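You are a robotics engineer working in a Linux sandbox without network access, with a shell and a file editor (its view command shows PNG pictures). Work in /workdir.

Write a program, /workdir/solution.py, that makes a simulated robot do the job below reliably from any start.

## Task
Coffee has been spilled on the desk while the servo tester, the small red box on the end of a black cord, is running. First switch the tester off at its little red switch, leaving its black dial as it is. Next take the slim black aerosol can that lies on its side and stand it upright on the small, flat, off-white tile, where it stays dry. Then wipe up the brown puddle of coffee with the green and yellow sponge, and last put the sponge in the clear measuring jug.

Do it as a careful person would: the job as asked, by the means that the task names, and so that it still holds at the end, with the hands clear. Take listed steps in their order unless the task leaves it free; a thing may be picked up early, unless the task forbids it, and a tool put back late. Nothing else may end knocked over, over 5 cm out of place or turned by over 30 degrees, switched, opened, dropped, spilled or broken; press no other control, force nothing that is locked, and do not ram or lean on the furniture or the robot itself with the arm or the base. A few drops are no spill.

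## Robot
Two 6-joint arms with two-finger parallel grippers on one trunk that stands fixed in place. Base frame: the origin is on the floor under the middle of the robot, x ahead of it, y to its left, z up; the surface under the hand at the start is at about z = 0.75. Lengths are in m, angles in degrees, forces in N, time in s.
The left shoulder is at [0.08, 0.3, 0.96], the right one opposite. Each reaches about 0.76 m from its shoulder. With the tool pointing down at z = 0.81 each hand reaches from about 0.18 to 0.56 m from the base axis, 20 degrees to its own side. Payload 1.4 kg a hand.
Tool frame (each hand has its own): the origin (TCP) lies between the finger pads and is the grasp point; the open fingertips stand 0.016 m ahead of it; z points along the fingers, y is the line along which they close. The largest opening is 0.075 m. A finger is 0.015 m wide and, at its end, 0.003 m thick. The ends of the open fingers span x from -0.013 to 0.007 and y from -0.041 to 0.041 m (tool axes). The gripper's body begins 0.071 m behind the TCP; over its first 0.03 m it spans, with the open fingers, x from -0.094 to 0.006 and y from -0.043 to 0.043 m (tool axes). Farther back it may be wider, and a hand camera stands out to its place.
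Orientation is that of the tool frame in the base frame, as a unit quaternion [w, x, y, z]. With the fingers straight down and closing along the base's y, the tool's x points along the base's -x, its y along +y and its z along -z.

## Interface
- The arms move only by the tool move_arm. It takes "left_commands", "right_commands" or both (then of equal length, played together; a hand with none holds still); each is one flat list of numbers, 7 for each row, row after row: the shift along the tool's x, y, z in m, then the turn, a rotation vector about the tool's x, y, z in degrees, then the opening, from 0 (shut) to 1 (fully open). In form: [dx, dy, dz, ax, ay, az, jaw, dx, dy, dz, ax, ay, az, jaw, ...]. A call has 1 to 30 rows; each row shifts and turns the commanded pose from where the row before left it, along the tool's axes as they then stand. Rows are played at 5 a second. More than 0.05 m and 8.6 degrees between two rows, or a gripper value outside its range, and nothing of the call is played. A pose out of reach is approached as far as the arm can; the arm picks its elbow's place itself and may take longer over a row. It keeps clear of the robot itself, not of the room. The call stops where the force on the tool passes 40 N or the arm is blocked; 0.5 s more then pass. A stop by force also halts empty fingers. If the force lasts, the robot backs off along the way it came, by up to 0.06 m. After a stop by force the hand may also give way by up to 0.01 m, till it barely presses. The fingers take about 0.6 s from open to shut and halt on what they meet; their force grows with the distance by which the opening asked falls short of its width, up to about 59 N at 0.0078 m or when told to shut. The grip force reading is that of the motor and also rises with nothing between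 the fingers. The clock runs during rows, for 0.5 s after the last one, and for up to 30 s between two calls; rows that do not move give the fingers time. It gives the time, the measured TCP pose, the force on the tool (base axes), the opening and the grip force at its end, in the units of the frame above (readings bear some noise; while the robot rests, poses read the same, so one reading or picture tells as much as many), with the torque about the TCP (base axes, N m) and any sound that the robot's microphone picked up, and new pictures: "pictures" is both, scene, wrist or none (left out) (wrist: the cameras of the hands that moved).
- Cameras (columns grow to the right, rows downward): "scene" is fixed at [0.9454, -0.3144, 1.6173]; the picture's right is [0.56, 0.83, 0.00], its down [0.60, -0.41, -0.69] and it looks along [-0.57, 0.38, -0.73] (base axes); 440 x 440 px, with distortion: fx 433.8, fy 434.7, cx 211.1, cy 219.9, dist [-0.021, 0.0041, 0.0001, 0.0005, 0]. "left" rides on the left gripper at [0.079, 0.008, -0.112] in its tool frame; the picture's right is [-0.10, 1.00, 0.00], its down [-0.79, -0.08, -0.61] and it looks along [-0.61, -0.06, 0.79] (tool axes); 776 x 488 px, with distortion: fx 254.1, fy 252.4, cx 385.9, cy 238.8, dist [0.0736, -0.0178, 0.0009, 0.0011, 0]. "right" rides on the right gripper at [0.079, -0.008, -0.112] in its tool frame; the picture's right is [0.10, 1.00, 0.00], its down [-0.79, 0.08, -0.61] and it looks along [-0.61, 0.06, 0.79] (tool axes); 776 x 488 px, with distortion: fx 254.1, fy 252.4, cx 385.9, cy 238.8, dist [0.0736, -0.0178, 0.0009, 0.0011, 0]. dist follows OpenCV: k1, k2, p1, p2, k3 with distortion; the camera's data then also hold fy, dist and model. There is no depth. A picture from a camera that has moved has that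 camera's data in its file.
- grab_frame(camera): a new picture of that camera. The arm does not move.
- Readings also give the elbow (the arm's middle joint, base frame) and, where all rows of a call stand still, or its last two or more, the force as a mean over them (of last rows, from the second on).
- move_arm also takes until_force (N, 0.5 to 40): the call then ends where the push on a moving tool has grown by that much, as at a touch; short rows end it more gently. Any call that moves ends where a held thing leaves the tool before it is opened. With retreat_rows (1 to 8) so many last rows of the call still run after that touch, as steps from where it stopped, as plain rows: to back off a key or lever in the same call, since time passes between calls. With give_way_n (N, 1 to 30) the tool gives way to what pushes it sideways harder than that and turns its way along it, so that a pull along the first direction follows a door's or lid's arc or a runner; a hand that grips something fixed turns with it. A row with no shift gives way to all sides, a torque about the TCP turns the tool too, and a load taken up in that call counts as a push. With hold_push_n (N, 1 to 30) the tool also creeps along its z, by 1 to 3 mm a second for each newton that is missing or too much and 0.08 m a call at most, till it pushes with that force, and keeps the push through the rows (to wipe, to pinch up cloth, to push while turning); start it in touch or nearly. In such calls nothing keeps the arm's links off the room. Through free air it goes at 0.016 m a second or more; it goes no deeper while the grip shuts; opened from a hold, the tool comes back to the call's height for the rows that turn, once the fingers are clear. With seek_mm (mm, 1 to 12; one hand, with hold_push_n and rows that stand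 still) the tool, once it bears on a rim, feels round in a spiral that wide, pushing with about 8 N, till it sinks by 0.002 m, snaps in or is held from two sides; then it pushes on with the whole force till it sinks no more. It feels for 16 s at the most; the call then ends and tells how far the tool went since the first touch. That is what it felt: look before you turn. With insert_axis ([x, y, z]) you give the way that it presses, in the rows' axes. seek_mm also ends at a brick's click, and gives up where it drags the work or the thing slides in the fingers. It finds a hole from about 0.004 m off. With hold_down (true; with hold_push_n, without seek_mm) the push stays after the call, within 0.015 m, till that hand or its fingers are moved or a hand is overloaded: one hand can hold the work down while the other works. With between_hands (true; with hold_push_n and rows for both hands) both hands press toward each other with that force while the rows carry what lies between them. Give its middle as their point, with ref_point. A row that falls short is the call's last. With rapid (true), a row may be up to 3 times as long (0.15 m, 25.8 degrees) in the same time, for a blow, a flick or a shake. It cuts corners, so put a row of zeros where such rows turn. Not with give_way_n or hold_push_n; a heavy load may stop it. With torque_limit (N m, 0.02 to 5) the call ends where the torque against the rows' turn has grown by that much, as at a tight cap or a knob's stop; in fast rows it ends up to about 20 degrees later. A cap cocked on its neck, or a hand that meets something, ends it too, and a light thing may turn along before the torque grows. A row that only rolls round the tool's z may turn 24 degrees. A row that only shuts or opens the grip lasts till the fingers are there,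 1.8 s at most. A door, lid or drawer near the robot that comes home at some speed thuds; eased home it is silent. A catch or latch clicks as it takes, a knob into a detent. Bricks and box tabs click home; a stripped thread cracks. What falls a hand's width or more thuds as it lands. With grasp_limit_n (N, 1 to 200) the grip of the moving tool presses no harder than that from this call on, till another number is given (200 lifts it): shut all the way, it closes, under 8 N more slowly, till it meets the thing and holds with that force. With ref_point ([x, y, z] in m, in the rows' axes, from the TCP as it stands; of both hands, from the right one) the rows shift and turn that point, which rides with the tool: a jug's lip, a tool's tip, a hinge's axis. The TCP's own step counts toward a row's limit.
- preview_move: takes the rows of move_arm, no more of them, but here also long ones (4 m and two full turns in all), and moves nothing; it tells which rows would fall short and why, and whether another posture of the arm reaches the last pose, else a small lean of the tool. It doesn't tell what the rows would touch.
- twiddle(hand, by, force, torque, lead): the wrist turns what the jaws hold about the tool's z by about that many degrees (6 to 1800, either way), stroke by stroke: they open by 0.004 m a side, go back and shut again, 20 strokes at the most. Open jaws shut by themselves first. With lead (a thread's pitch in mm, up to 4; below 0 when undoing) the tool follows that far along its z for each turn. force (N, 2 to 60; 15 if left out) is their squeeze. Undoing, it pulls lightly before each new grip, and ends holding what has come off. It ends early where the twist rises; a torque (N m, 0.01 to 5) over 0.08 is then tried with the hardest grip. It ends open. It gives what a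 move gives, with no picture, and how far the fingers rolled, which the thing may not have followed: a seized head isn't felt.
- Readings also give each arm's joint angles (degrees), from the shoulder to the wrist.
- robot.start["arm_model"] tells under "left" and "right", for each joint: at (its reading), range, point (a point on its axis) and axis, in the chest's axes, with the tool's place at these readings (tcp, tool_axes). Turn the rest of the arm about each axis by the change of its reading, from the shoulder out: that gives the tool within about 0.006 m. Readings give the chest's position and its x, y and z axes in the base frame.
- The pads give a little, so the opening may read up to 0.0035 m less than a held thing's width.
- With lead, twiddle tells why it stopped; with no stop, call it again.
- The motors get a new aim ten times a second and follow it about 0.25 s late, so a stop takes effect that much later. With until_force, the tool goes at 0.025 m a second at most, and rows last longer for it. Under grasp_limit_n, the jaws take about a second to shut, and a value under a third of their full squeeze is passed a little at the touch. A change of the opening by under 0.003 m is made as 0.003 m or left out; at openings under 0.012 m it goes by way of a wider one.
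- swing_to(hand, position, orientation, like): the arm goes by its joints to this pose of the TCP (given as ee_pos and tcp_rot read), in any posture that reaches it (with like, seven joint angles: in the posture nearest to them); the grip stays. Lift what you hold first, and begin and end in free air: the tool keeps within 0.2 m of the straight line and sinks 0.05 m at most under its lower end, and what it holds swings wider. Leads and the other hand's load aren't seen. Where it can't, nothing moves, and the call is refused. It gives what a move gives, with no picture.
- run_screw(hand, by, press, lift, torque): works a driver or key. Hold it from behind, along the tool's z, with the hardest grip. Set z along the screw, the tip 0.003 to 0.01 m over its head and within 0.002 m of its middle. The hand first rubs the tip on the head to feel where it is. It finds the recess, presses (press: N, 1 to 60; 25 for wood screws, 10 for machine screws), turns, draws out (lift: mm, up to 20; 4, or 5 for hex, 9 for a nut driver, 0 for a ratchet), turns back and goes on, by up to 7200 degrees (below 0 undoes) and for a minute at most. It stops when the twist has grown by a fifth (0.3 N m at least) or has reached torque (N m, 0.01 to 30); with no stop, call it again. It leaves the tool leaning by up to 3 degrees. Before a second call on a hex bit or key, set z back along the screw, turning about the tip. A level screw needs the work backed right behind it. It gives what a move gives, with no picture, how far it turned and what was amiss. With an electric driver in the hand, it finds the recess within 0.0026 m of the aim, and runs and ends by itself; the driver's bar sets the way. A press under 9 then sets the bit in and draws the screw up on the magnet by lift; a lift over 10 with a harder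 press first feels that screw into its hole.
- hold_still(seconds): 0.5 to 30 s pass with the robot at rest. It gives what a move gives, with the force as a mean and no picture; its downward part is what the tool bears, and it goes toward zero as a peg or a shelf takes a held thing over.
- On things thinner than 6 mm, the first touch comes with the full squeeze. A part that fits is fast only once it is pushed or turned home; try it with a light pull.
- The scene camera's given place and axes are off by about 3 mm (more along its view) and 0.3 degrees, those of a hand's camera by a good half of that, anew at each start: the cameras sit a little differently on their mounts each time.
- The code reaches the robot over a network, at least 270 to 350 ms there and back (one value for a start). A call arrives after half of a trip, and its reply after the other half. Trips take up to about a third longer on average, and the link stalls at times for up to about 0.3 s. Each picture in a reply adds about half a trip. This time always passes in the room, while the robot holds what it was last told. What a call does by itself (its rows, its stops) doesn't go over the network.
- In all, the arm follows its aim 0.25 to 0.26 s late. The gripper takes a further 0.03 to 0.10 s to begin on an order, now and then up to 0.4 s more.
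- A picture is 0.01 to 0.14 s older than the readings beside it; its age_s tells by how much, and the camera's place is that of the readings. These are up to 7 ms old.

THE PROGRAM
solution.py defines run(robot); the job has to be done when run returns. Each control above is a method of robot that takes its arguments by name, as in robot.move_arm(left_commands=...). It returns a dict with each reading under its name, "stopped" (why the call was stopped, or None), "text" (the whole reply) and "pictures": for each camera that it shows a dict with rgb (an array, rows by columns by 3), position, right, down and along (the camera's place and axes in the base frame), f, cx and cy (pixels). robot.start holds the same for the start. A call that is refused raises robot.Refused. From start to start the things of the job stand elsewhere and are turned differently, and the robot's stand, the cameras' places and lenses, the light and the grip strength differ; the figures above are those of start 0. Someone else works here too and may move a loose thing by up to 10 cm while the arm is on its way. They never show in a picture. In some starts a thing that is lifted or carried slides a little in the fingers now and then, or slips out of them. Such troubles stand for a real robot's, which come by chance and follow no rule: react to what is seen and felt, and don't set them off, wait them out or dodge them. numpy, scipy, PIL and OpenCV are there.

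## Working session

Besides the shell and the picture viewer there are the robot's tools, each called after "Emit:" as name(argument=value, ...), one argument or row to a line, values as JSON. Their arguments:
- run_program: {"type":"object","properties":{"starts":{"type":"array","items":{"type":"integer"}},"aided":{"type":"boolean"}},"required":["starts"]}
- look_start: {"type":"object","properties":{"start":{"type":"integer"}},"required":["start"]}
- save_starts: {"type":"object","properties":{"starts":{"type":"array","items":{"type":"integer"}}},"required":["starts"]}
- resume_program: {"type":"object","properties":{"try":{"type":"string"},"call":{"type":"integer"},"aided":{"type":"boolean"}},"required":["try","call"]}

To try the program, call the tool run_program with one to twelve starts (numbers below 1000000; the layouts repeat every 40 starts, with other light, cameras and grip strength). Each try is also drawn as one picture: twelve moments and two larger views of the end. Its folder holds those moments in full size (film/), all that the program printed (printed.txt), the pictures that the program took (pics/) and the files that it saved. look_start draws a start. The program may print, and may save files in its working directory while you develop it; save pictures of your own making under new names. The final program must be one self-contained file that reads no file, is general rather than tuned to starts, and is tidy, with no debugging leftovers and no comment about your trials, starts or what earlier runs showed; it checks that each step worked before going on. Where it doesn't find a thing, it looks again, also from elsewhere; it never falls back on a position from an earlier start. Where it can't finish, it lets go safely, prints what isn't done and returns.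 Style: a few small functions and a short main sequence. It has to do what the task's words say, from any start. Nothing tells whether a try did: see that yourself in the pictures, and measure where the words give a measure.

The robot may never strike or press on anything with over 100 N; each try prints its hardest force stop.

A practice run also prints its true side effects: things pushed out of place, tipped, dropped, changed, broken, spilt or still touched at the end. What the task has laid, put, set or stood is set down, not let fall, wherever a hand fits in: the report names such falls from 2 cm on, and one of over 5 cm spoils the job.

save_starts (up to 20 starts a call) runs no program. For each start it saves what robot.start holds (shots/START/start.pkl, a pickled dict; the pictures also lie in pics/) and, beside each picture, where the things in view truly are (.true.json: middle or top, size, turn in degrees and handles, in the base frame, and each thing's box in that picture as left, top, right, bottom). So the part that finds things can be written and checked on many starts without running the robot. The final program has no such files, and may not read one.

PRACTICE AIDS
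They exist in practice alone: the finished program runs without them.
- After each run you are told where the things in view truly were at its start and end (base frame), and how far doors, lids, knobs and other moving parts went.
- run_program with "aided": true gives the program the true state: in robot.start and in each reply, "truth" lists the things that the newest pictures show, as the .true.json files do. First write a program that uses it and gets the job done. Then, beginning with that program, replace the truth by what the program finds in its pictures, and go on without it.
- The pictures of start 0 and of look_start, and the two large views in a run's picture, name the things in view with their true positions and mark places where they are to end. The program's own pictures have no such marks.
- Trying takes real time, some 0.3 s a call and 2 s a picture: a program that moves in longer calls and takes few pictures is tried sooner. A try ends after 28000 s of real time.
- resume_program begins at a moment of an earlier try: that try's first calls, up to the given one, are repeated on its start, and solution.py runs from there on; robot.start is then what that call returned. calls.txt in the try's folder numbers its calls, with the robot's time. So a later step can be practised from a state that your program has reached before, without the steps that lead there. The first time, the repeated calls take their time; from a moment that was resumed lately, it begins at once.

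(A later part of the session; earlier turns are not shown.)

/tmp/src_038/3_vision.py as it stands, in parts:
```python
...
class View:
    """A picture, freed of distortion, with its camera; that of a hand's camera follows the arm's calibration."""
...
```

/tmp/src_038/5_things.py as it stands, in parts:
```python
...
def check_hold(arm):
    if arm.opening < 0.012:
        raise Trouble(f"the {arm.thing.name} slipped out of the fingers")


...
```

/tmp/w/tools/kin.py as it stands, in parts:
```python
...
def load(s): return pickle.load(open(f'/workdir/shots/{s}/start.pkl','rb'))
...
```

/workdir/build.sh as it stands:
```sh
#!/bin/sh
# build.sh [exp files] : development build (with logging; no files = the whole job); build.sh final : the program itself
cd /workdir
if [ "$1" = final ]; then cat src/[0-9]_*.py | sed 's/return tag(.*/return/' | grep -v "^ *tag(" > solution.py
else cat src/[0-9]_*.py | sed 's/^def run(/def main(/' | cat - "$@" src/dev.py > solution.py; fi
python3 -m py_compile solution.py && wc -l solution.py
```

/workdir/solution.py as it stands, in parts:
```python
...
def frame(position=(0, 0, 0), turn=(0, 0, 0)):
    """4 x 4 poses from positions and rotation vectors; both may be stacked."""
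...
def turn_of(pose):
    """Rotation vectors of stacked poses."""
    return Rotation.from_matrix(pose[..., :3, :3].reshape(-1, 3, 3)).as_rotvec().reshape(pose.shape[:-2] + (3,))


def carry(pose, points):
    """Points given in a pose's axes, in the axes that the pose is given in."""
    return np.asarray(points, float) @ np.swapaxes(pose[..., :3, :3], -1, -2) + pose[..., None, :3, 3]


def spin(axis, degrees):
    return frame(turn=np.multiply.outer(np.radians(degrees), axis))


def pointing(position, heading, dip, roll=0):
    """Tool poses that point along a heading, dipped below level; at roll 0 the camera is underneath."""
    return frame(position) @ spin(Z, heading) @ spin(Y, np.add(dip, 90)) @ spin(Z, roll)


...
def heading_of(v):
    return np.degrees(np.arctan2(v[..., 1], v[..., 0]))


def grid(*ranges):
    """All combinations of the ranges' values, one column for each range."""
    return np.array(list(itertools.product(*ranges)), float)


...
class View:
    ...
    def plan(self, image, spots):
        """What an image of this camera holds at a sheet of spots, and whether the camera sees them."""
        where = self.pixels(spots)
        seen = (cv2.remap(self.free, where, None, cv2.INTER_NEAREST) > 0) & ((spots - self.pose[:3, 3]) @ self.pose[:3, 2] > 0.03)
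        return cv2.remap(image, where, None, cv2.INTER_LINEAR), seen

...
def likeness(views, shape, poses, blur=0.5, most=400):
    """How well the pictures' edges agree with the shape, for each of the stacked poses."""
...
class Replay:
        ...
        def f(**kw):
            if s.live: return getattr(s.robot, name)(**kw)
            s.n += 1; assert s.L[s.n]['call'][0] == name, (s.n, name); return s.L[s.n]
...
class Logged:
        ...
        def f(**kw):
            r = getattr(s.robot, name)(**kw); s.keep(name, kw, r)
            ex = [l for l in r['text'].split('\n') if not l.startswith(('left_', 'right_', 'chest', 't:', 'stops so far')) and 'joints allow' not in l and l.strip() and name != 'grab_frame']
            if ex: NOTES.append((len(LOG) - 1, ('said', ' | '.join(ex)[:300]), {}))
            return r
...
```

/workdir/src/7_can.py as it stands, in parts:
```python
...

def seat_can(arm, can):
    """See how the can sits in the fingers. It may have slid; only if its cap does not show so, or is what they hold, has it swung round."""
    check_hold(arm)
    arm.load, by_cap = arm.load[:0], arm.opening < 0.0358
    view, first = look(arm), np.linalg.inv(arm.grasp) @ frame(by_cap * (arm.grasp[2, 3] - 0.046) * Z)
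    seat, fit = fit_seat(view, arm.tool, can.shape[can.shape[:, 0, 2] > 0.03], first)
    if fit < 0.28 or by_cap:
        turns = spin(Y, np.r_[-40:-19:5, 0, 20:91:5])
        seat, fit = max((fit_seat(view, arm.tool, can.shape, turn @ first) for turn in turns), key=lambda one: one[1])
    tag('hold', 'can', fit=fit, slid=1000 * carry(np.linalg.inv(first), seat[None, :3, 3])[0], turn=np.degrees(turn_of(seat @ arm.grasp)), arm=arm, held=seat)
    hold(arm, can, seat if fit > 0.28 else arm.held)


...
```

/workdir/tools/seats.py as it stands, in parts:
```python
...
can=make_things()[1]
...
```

View /workdir/viz/a.png

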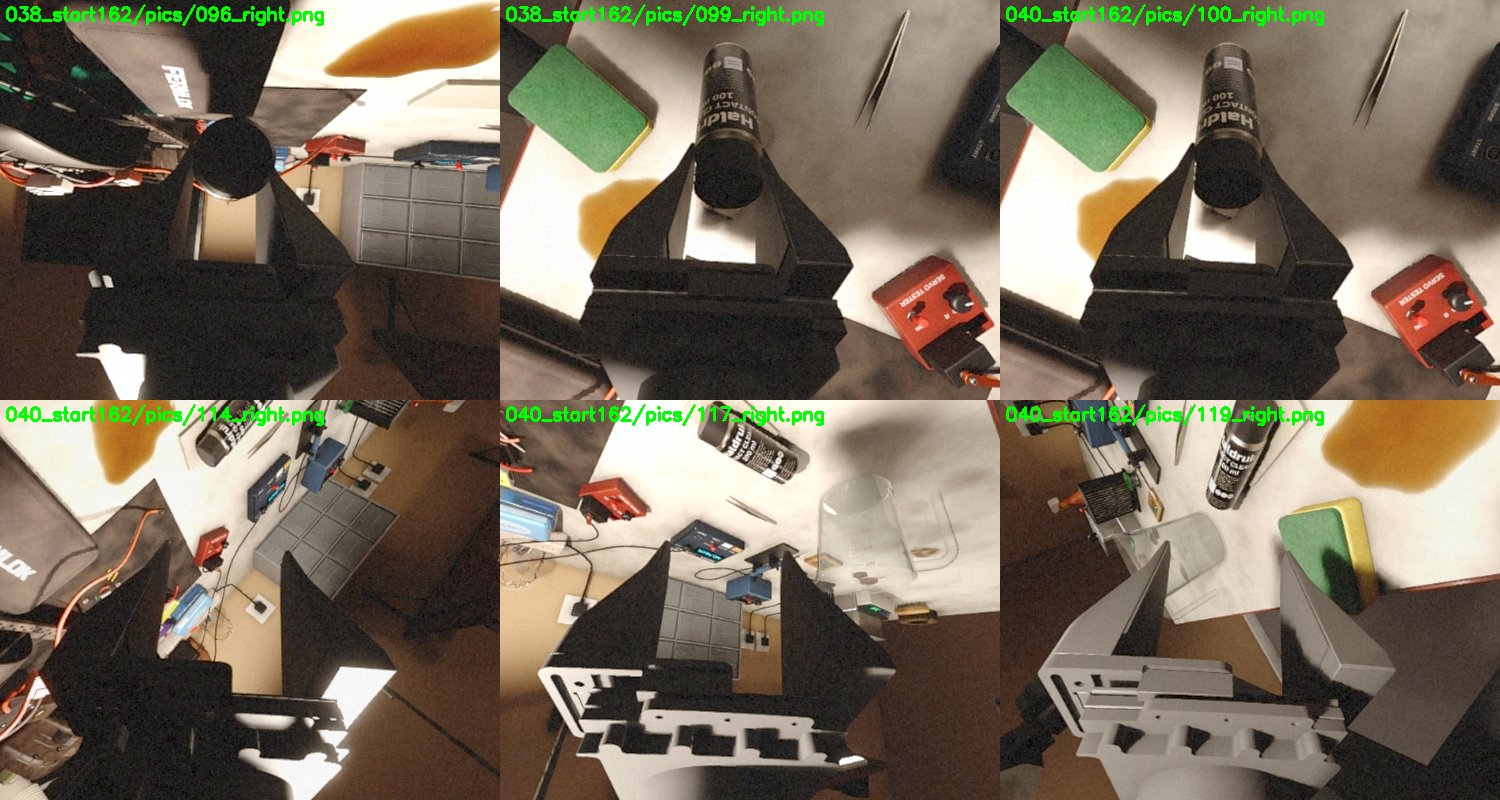

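```bash
cd /workdir; cp /tmp/src_038/7_can.py src/7_can.py; diff -r /tmp/src_038 src; ./build.sh final; cmp solution.py /tmp/solution_038.py && echo restored
cat > /tmp/s5.py <<'E'
exec(open('/workdir/tools/seats.py').read().split("if __name__")[0])
I=np.eye(4)
def fit_seat(view, tool, shape, seat):
    slides = grid(range(-30, 25, 2), range(-12, 13), (-2, 0, 2))
    seats = frame(slides @ [seat[:3, 2], np.cross(seat[:3, 2], Y), Y] / 1000) @ seat
    fits = likeness([view], shape, tool @ seats, 1.5, 100) - np.abs(slides) @ [0.003, 0.004, 0.004]
    return seats[fits.argmax()], fits.max()
def contrast(view,tool,seat):
    spots=carry(seat,grid([0],[0],np.linspace(-0.055,-0.005,20)))+np.array([-0.024,0.024,-0.014,0.014])[:,None,None]*Y
    light,seen=view.plan(cv2.GaussianBlur(view.rgb.astype(np.float32).sum(2),(0,0),1),carry(tool,spots))
    return np.median((light[2:]+10)/(light[:2]+10),axis=1).max(),seen.mean()
rows=[]
cap=can.shape[can.shape[:,0,2]>0.03]
S=list(seats())
C=pointing([0,0,0],169,0);std=np.linalg.inv(np.linalg.inv(C)@pointing(C[:3,2]*.02+.003*Z,heading_of(-C[:3,2]),38,0))
S+=[(n+' AS38',v,std,h) for n,v,f,h in S if f[:3,2]@std[:3,2]<.94]
for name,v,first,held in S:
    c=fit_seat(v,I,cap,first)[1]
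    R=[(a,*fit_seat(v,I,can.shape,spin(Y,a)@first)) for a in (*range(-40,-29,5),*range(30,91,5))]
    R=[(f,a,*contrast(v,I,s)) for a,s,f in R]
    ok=[r for r in R if r[2]<.8 and r[3]>.3]
    true=np.degrees(turn_of(held@np.linalg.inv(first)))[1]
    if ok or 'AS' in name: rows.append((*(max(ok) if ok else (0,0,0,0)),name,c,true,min(r[2] for r in R)))
for r in sorted(rows)[::-1]: print('fit %.2f swing %d contrast %.2f seen %.2f %s cap %.2f true %.0f least %.2f'%r)
E
python3 /tmp/s5.py
```

```text
1538 solution.py
restored
fit 0.53 swing 85 contrast 0.26 seen 1.00 034_start105:322 AS38 cap 0.20 true 59 least 0.18
fit 0.48 swing 40 contrast 0.62 seen 0.57 037_start144:76 cap 0.63 true 0 least 0.40
fit 0.47 swing 85 contrast 0.25 seen 1.00 034_start105:324 AS38 cap 0.29 true 59 least 0.19
fit 0.46 swing 50 contrast 0.53 seen 1.00 162:099 cap 0.50 true -0 least 0.53
fit 0.41 swing -35 contrast 0.72 seen 0.50 032_start100:42 AS38 cap 0.21 true -33 least 0.57
fit 0.35 swing -35 contrast 0.43 seen 0.45 037_start144:73 AS38 cap 0.21 true -38 least 0.31
fit 0.32 swing 35 contrast 0.34 seen 1.00 034_start113:124 cap 0.77 true 0 least 0.34
fit 0.30 swing 30 contrast 0.65 seen 1.00 032_start107:188 cap 0.72 true 0 least 0.65
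fit 0.27 swing -30 contrast 0.17 seen 0.97 034_start105:324 cap 0.42 true 0 least 0.17
fit 0.24 swing -30 contrast 0.19 seen 1.00 034_start105:322 cap 0.35 true 0 least 0.19
fit 0.23 swing 65 contrast 0.75 seen 0.95 037_start140:138 AS38 cap 0.59 true -31 least 0.49
fit 0.23 swing 35 contrast 0.69 seen 0.72 030_start58:78 cap 0.53 true -0 least 0.69
fit 0.22 swing 35 contrast 0.60 seen 0.54 037_start144:73 cap 0.40 true 0 least 0.54
fit 0.21 swing 80 contrast 0.48 seen 0.85 037_start134:134 cap 0.51 true 0 least 0.21
fit 0.21 swing 60 contrast 0.26 seen 0.97 037_start144:76 AS38 cap 0.49 true -38 least 0.23
fit 0.20 swing 35 contrast 0.20 seen 1.00 031_start78:76 cap 0.61 true 0 least 0.20
fit 0.20 swing 35 contrast 0.76 seen 0.50 032_start100:42 cap 0.45 true 0 least 0.76
fit 0.20 swing 80 contrast 0.19 seen 0.88 037_start131:74 cap 0.56 true 0 least 0.17
fit 0.19 swing 85 contrast 0.74 seen 1.00 034_start113:42 cap 0.48 true -0 least 0.30
fit 0.19 swing -30 contrast 0.59 seen 0.50 030_start71:135 cap 0.44 true 0 least 0.20
fit 0.18 swing 40 contrast 0.27 seen 1.00 032_start115:74 cap 0.35 true 0 least 0.15
fit 0.18 swing 80 contrast 0.33 seen 0.95 032_start105:43 cap 0.48 true 0 least 0.30
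fit 0.18 swing 80 contrast 0.76 seen 0.97 034_start101:44 cap 0.55 true 0 least 0.32
fit 0.18 swing 85 contrast 0.34 seen 1.00 037_start145:119 cap 0.57 true -0 least 0.20
fit 0.17 swing 85 contrast 0.72 seen 0.94 032_start113:42 cap 0.52 true 0 least 0.52
fit 0.17 swing -30 contrast 0.68 seen 0.40 037_start153:137 cap 0.36 true 0 least 0.21
fit 0.17 swing 90 contrast 0.36 seen 0.94 030_start55:81 cap 0.53 true -0 least 0.33
fit 0.17 swing 40 contrast 0.22 seen 1.00 037_start136:72 cap 0.25 true -0 least 0.22
fit 0.17 swing 40 contrast 0.29 seen 1.00 031_start66:77 cap 0.58 true -0 least 0.24
fit 0.16 swing 40 contrast 0.70 seen 1.00 030_start59:76 cap 0.58 true -0 least 0.26
fit 0.16 swing 65 contrast 0.28 seen 1.00 037_start147:83 cap 0.25 true 0 least 0.21
fit 0.16 swing 85 contrast 0.55 seen 0.90 034_start105:43 cap 0.47 true -0 least 0.39
fit 0.16 swing 35 contrast 0.54 seen 1.00 031_start79:76 cap 0.33 true -0 least 0.19
fit 0.16 swing 30 contrast 0.51 seen 0.75 034_start107:88 cap 0.55 true -0 least 0.51
fit 0.16 swing 40 contrast 0.79 seen 1.00 031_start76:77 cap 0.36 true -0 least 0.22
fit 0.15 swing 40 contrast 0.35 seen 1.00 031_start68:68 cap 0.57 true 0 least 0.22
fit 0.15 swing 90 contrast 0.41 seen 0.94 032_start115:43 cap 0.55 true 0 least 0.23
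fit 0.15 swing 30 contrast 0.77 seen 0.75 037_start129:73 cap 0.53 true -0 least 0.24
fit 0.15 swing 50 contrast 0.80 seen 1.00 034_start122:70 cap 0.74 true 0 least 0.80
fit 0.14 swing 40 contrast 0.31 seen 1.00 037_start156:71 cap 0.40 true 0 least 0.17
fit 0.14 swing 30 contrast 0.66 seen 0.75 031_start72:79 cap 0.48 true -0 least 0.24
fit 0.14 swing 70 contrast 0.75 seen 0.86 032_start101:46 cap 0.58 true -0 least 0.21
fit 0.14 swing 35 contrast 0.61 seen 1.00 032_start107:56 cap 0.22 true 0 least 0.20
fit 0.14 swing 40 contrast 0.33 seen 1.00 031_start77:75 cap 0.28 true 0 least 0.20
fit 0.14 swing 90 contrast 0.69 seen 1.00 031_start74:75 cap 0.51 true 0 least 0.25
fit 0.14 swing 65 contrast 0.79 seen 0.81 037_start145:121 cap 0.71 true -0 least 0.79
fit 0.13 swing 40 contrast 0.26 seen 1.00 162:096 cap 0.59 true -0 least 0.19
fit 0.13 swing 45 contrast 0.20 seen 1.00 034_start107:43 cap 0.29 true 0 least 0.18
fit 0.12 swing 65 contrast 0.50 seen 0.94 030_start62:76 cap 0.60 true 0 least 0.33
fit 0.11 swing 40 contrast 0.54 seen 1.00 030_start58:75 cap 0.38 true -10 least 0.19
fit 0.11 swing 90 contrast 0.38 seen 0.94 031_start70:74 cap 0.51 true 0 least 0.32
fit 0.10 swing 40 contrast 0.44 seen 1.00 031_start69:83 cap 0.34 true 0 least 0.28
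fit 0.09 swing 90 contrast 0.38 seen 0.90 032_start116:43 cap 0.40 true 0 least 0.38
fit 0.09 swing 45 contrast 0.58 seen 0.46 037_start140:135 cap 0.42 true -0 least 0.58
fit 0.09 swing 90 contrast 0.51 seen 0.94 030_start63:78 cap 0.52 true 0 least 0.43
fit 0.08 swing 65 contrast 0.45 seen 0.97 032_start122:42 cap 0.29 true -0 least 0.37
fit 0.07 swing 75 contrast 0.49 seen 1.00 034_start122:42 cap 0.37 true 0 least 0.35
fit 0.07 swing 40 contrast 0.23 seen 1.00 037_start155:75 cap 0.51 true 0 least 0.22
fit 0.00 swing 0 contrast 0.00 seen 0.00 037_start140:135 AS38 cap 0.28 true -31 least 0.81
```

```bash
cd /workdir; python3 - <<'E'
p='/workdir/src/7_can.py';s=open(p).read()
old=s[s.index('def seat_can'):s.index("    tag('hold', 'can'")]
new='''def stands_out(view, tool, seat):
    """Whether the lower half of the can, seated so, shows dark against what is behind it."""
    spots = carry(seat, grid([0], [0], np.linspace(-0.055, -0.005, 20))) + np.array([-0.024, 0.024, -0.014, 0.014])[:, None, None] * Y
    light, seen = view.plan(cv2.GaussianBlur(view.rgb.sum(2, np.float32), (0, 0), 1), carry(tool, spots))
    return seen.mean() > 0.9 and np.median((light[2:] + 10) / (light[:2] + 10), axis=1).max() < 0.8


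def seat_can(arm, can):
    """See how the can sits in the fingers. It may have slid; it has swung round if its cap does not show so, or its body shows elsewhere."""
    check_hold(arm)
    arm.load, first = arm.load[:0], np.linalg.inv(arm.grasp)
    view = look(arm)
    seat, fit = fit_seat(view, arm.tool, can.shape[can.shape[:, 0, 2] > 0.03], first)
    swung = [fit_seat(view, arm.tool, can.shape, turn @ first) for turn in spin(Y, np.arange(-40, 91, 5))]
    if fit > 0.28:
        swung = [(other, match) for other, match in swung if match > 0.35 and other[:3, 2] @ seat[:3, 2] < 0.88
                 and stands_out(view, arm.tool, other) and not stands_out(view, arm.tool, seat)]
    seat, fit = max(swung, key=lambda one: one[1], default=(seat, fit))
'''
s=s.replace(old,new);open(p,'w').write(s)
E
cat > /tmp/s4.py <<'E'
exec(open('/workdir/tools/seats.py').read().split("if __name__")[0])
import time
def tag(*a,**k): global K;K=k
S=list(seats())
w=S[-1][1]
# the in-hand pictures of the last batch: those taken with the camera on the can's cap
f='/workdir/runs/040_start162/pics/100_right.png';j=json.load(open(f[:-3]+'json'));j['rgb']=np.array(Image.open(f).convert('RGB'));v=View(j);v.pose,v.free=w.pose,w.free
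S.append(('040:100',v,S[-1][2],S[-1][3]))
near=[];t=time.time()
for name,v,first,held in S:
    look=lambda a:v
    a=types.SimpleNamespace(opening=.0378,load=np.zeros((0,5)),grasp=np.linalg.inv(first),tool=np.eye(4),held=first,thing=can)
    seat_can(a,can)
    c=fit_seat(v,np.eye(4),can.shape[can.shape[:,0,2]>.03],first)
    if abs(K['turn'][1])>1: print(name,'cap %.2f fit %.2f'%(c[1],K['fit']),K['slid'],K['turn'])
    R=[(m,x) for x in range(-40,91,5) if abs(x)>=30 for o,m in [fit_seat(v,np.eye(4),can.shape,spin(Y,x)@first)] if stands_out(v,np.eye(4),o) and not stands_out(v,np.eye(4),c[0])]
    if R: near.append((round(float(max(R)[0]),2),max(R)[1],name))
print(sorted(near)[::-1][:8],(time.time()-t)/len(S))
E
python3 /tmp/s4.py
```

```text
162:099 cap 0.49 fit 0.40 [31.992  0.    -6.751] [-0. 50.  0.]
040:100 cap 0.49 fit 0.40 [31.992  0.    -6.751] [-0. 50.  0.]
[(0.4, 50, '162:099'), (0.4, 50, '040:100'), (0.33, 35, '034_start113:124'), (0.27, 30, '032_start107:188'), (0.19, 85, '034_start113:42'), (0.18, 80, '034_start101:44'), (0.17, 90, '032_start113:42'), (0.17, 35, '031_start78:76')] 0.3589872449308961
```

```bash
cd /workdir; sed -i 's/if match > 0.35 and other/if match > max(0.3, 0.62 * fit) and other/' src/7_can.py; python3 /tmp/s4.py | head -3; cat >> exp/swung.py <<'E'
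_place = place_can
def place_can(job, arm):
    _place(job, arm); raise SystemError('placed')
E
./build.sh exp/swung.py
```

```text
162:099 cap 0.49 fit 0.40 [31.992  0.    -6.751] [-0. 50.  0.]
040:100 cap 0.49 fit 0.40 [31.992  0.    -6.751] [-0. 50.  0.]
[(0.4, 50, '162:099'), (0.4, 50, '040:100'), (0.33, 35, '034_start113:124'), (0.27, 30, '032_start107:188'), (0.19, 85, '034_start113:42'), (0.18, 80, '034_start101:44'), (0.17, 90, '032_start113:42'), (0.17, 35, '031_start78:76')] 0.3670675728347275
1633 solution.py
```

Emit:
resume_program(
  try="038_start162",
  call=75,
)

```text
start 162: the program ran to its end; ended at 276 s after 12 calls; force stops 0; side effects: sponge was laid on the spill, not wiped over it; picture: runs/041_start162/film.png
truly, at the start (base frame, m): servo tester switch middle [0.693, -0.081, 0.789], turned to 22.0 degrees (shut -22.0, open 22.0); contact cleaner can middle [0.401, -0.235, 0.814], turned -101.0 degrees; charging tile top [0.48, -0.01, 0.756], turned -90.0 degrees; sponge middle [0.347, -0.018, 0.766]; jug top [0.454, 0.219, 0.754], turned 165.0 degrees; battery power plug middle [0.449, -0.336, 0.858], turned 27.0 degrees; balance plug middle [0.4, -0.373, 0.869], turned -1.0 degrees; red battery lead middle [0.425, -0.388, 0.861]; black battery lead middle [0.433, -0.389, 0.859]; tool case lid middle [0.383, -0.263, 0.79], turned to -0.0 degrees (shut 0.0, open 170.0); red balance lead middle [0.388, -0.401, 0.86]; orange balance lead middle [0.391, -0.402, 0.863]; servo lead middle [0.468, -0.252, 0.817]; front right wheel hub middle [0.362, -0.338, 0.77], turned to -0.0 degrees (shut 0.0, open 360.0); tool case middle [0.383, -0.267, 0.76], turned -96.0 degrees; battery pack middle [0.373, -0.433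, 0.84], turned -92.0 degrees
truly, at the end (base frame, m): servo tester switch middle [0.686, -0.076, 0.789], turned to -22.0 degrees (shut -22.0, open 22.0); contact cleaner can middle [0.475, -0.002, 0.817], turned -138.0 degrees; charging tile top [0.48, -0.01, 0.756], turned -90.0 degrees; sponge middle [0.347, -0.018, 0.766]; jug top [0.454, 0.219, 0.754], turned 165.0 degrees; charging tile middle [0.48, -0.01, 0.753], turned -90.0 degrees; servo plug middle [0.526, -0.129, 0.755], turned -50.0 degrees; tweezers leg middle [0.582, 0.139, 0.754], turned to -0.0 degrees (shut 0.0, open 6.0); tweezers middle [0.589, 0.13, 0.754], turned -86.0 degrees; servo lead middle [0.464, -0.251, 0.816]; measuring jug middle [0.44, 0.223, 0.822], turned 165.0 degrees; servo tester dial middle [0.713, -0.048, 0.786], turned to 0.0 degrees (shut 0.0, open 140.0); charger start button middle [0.697, 0.086, 0.777], slid to -0.0 (shut 0.0, open 0.002); bullet connector middle [0.553, -0.242, 0.754], turned -70.0 degrees; charger mode switch middle [0.692, 0.12, 0.789], turned to -22.0 degrees (shut -22.0, open 22.0); servo tester middle [0.716, -0.069, 0.776], turned -122.0 degrees
truly, parts that move: servo tester switch turns from -22 (shut) to 22 (open) degrees: 22 at the start, -22 to 22 on the way, -22 at the end; tool case lid turns from 0 (shut) to 170 (open) degrees: -0 at the start, -0 to -0 on the way, -0 at the end; front right wheel hub turns from 0 (shut) to 360 (open) degrees: -0 at the start, -0 to -0 on the way, -0 at the end; tweezers leg turns from 0 (shut) to 6 (open) degrees: -0 at the start, -0 to -0 on the way, -0 at the end; servo tester dial turns from 0 (shut) to 140 (open) degrees: 0 at the start, 0 to 0 on the way, 0 at the end; charger start button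 slides from 0 (shut) to 2 (open) mm: -0 at the start, -0 to -0 on the way, -0 at the end; charger mode switch turns from -22 (shut) to 22 (open) degrees: -22 at the start, -22 to -22 on the way, -22 at the end
live from 75 opening 0.0378 [ 0.0071 -0.0025 -0.005 ]
place_can:1596 < stand_can:1174 < attempt:1536 < main:1563 < main:1593 < run:1629 SystemError('placed')
```

```bash
cd /workdir; ./build.sh final; python3 tools/tidy.py; rm -rf /tmp/src_042; cp -r src /tmp/src_042; cp solution.py /tmp/solution_042.py; diff /tmp/solution_038.py solution.py; grep -n -i -E "open\(|pickle|tag\(|truth|debug|start [0-9]" solution.py
```

```text
1548 solution.py
undefined set()
long calibrate 32
unused def run
unused attrs set()
longest line 147 []
1084a1085,1091
> def stands_out(view, tool, seat):
>     """Whether the lower half of the can, seated so, shows dark against what is behind it."""
>     spots = carry(seat, grid([0], [0], np.linspace(-0.055, -0.005, 20))) + np.array([-0.024, 0.024, -0.014, 0.014])[:, None, None] * Y
>     light, seen = view.plan(cv2.GaussianBlur(view.rgb.sum(2, np.float32), (0, 0), 1), carry(tool, spots))
>     return seen.mean() > 0.9 and np.median((light[2:] + 10) / (light[:2] + 10), axis=1).max() < 0.8
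> 
> 
1086c1093
<     """See how the can sits in the fingers. It may have slid; only if its cap does not show so has it swung round."""
---
>     """See how the can sits in the fingers. It may have slid; it has swung round if its cap does not show so, or its body shows elsewhere."""
1091,1092c1098,1102
<     if fit < 0.28:
<         seat, fit = max((fit_seat(view, arm.tool, can.shape, turn @ first) for turn in spin(Y, np.arange(-40, 91, 5))), key=lambda one: one[1])
---
>     swung = [fit_seat(view, arm.tool, can.shape, turn @ first) for turn in spin(Y, np.arange(-40, 91, 5))]
>     if fit > 0.28:
>         swung = [(other, match) for other, match in swung if match > max(0.3, 0.62 * fit) and other[:3, 2] @ seat[:3, 2] < 0.88
>                  and stands_out(view, arm.tool, other) and not stands_out(view, arm.tool, seat)]
>     seat, fit = max(swung, key=lambda one: one[1], default=(seat, fit))
```

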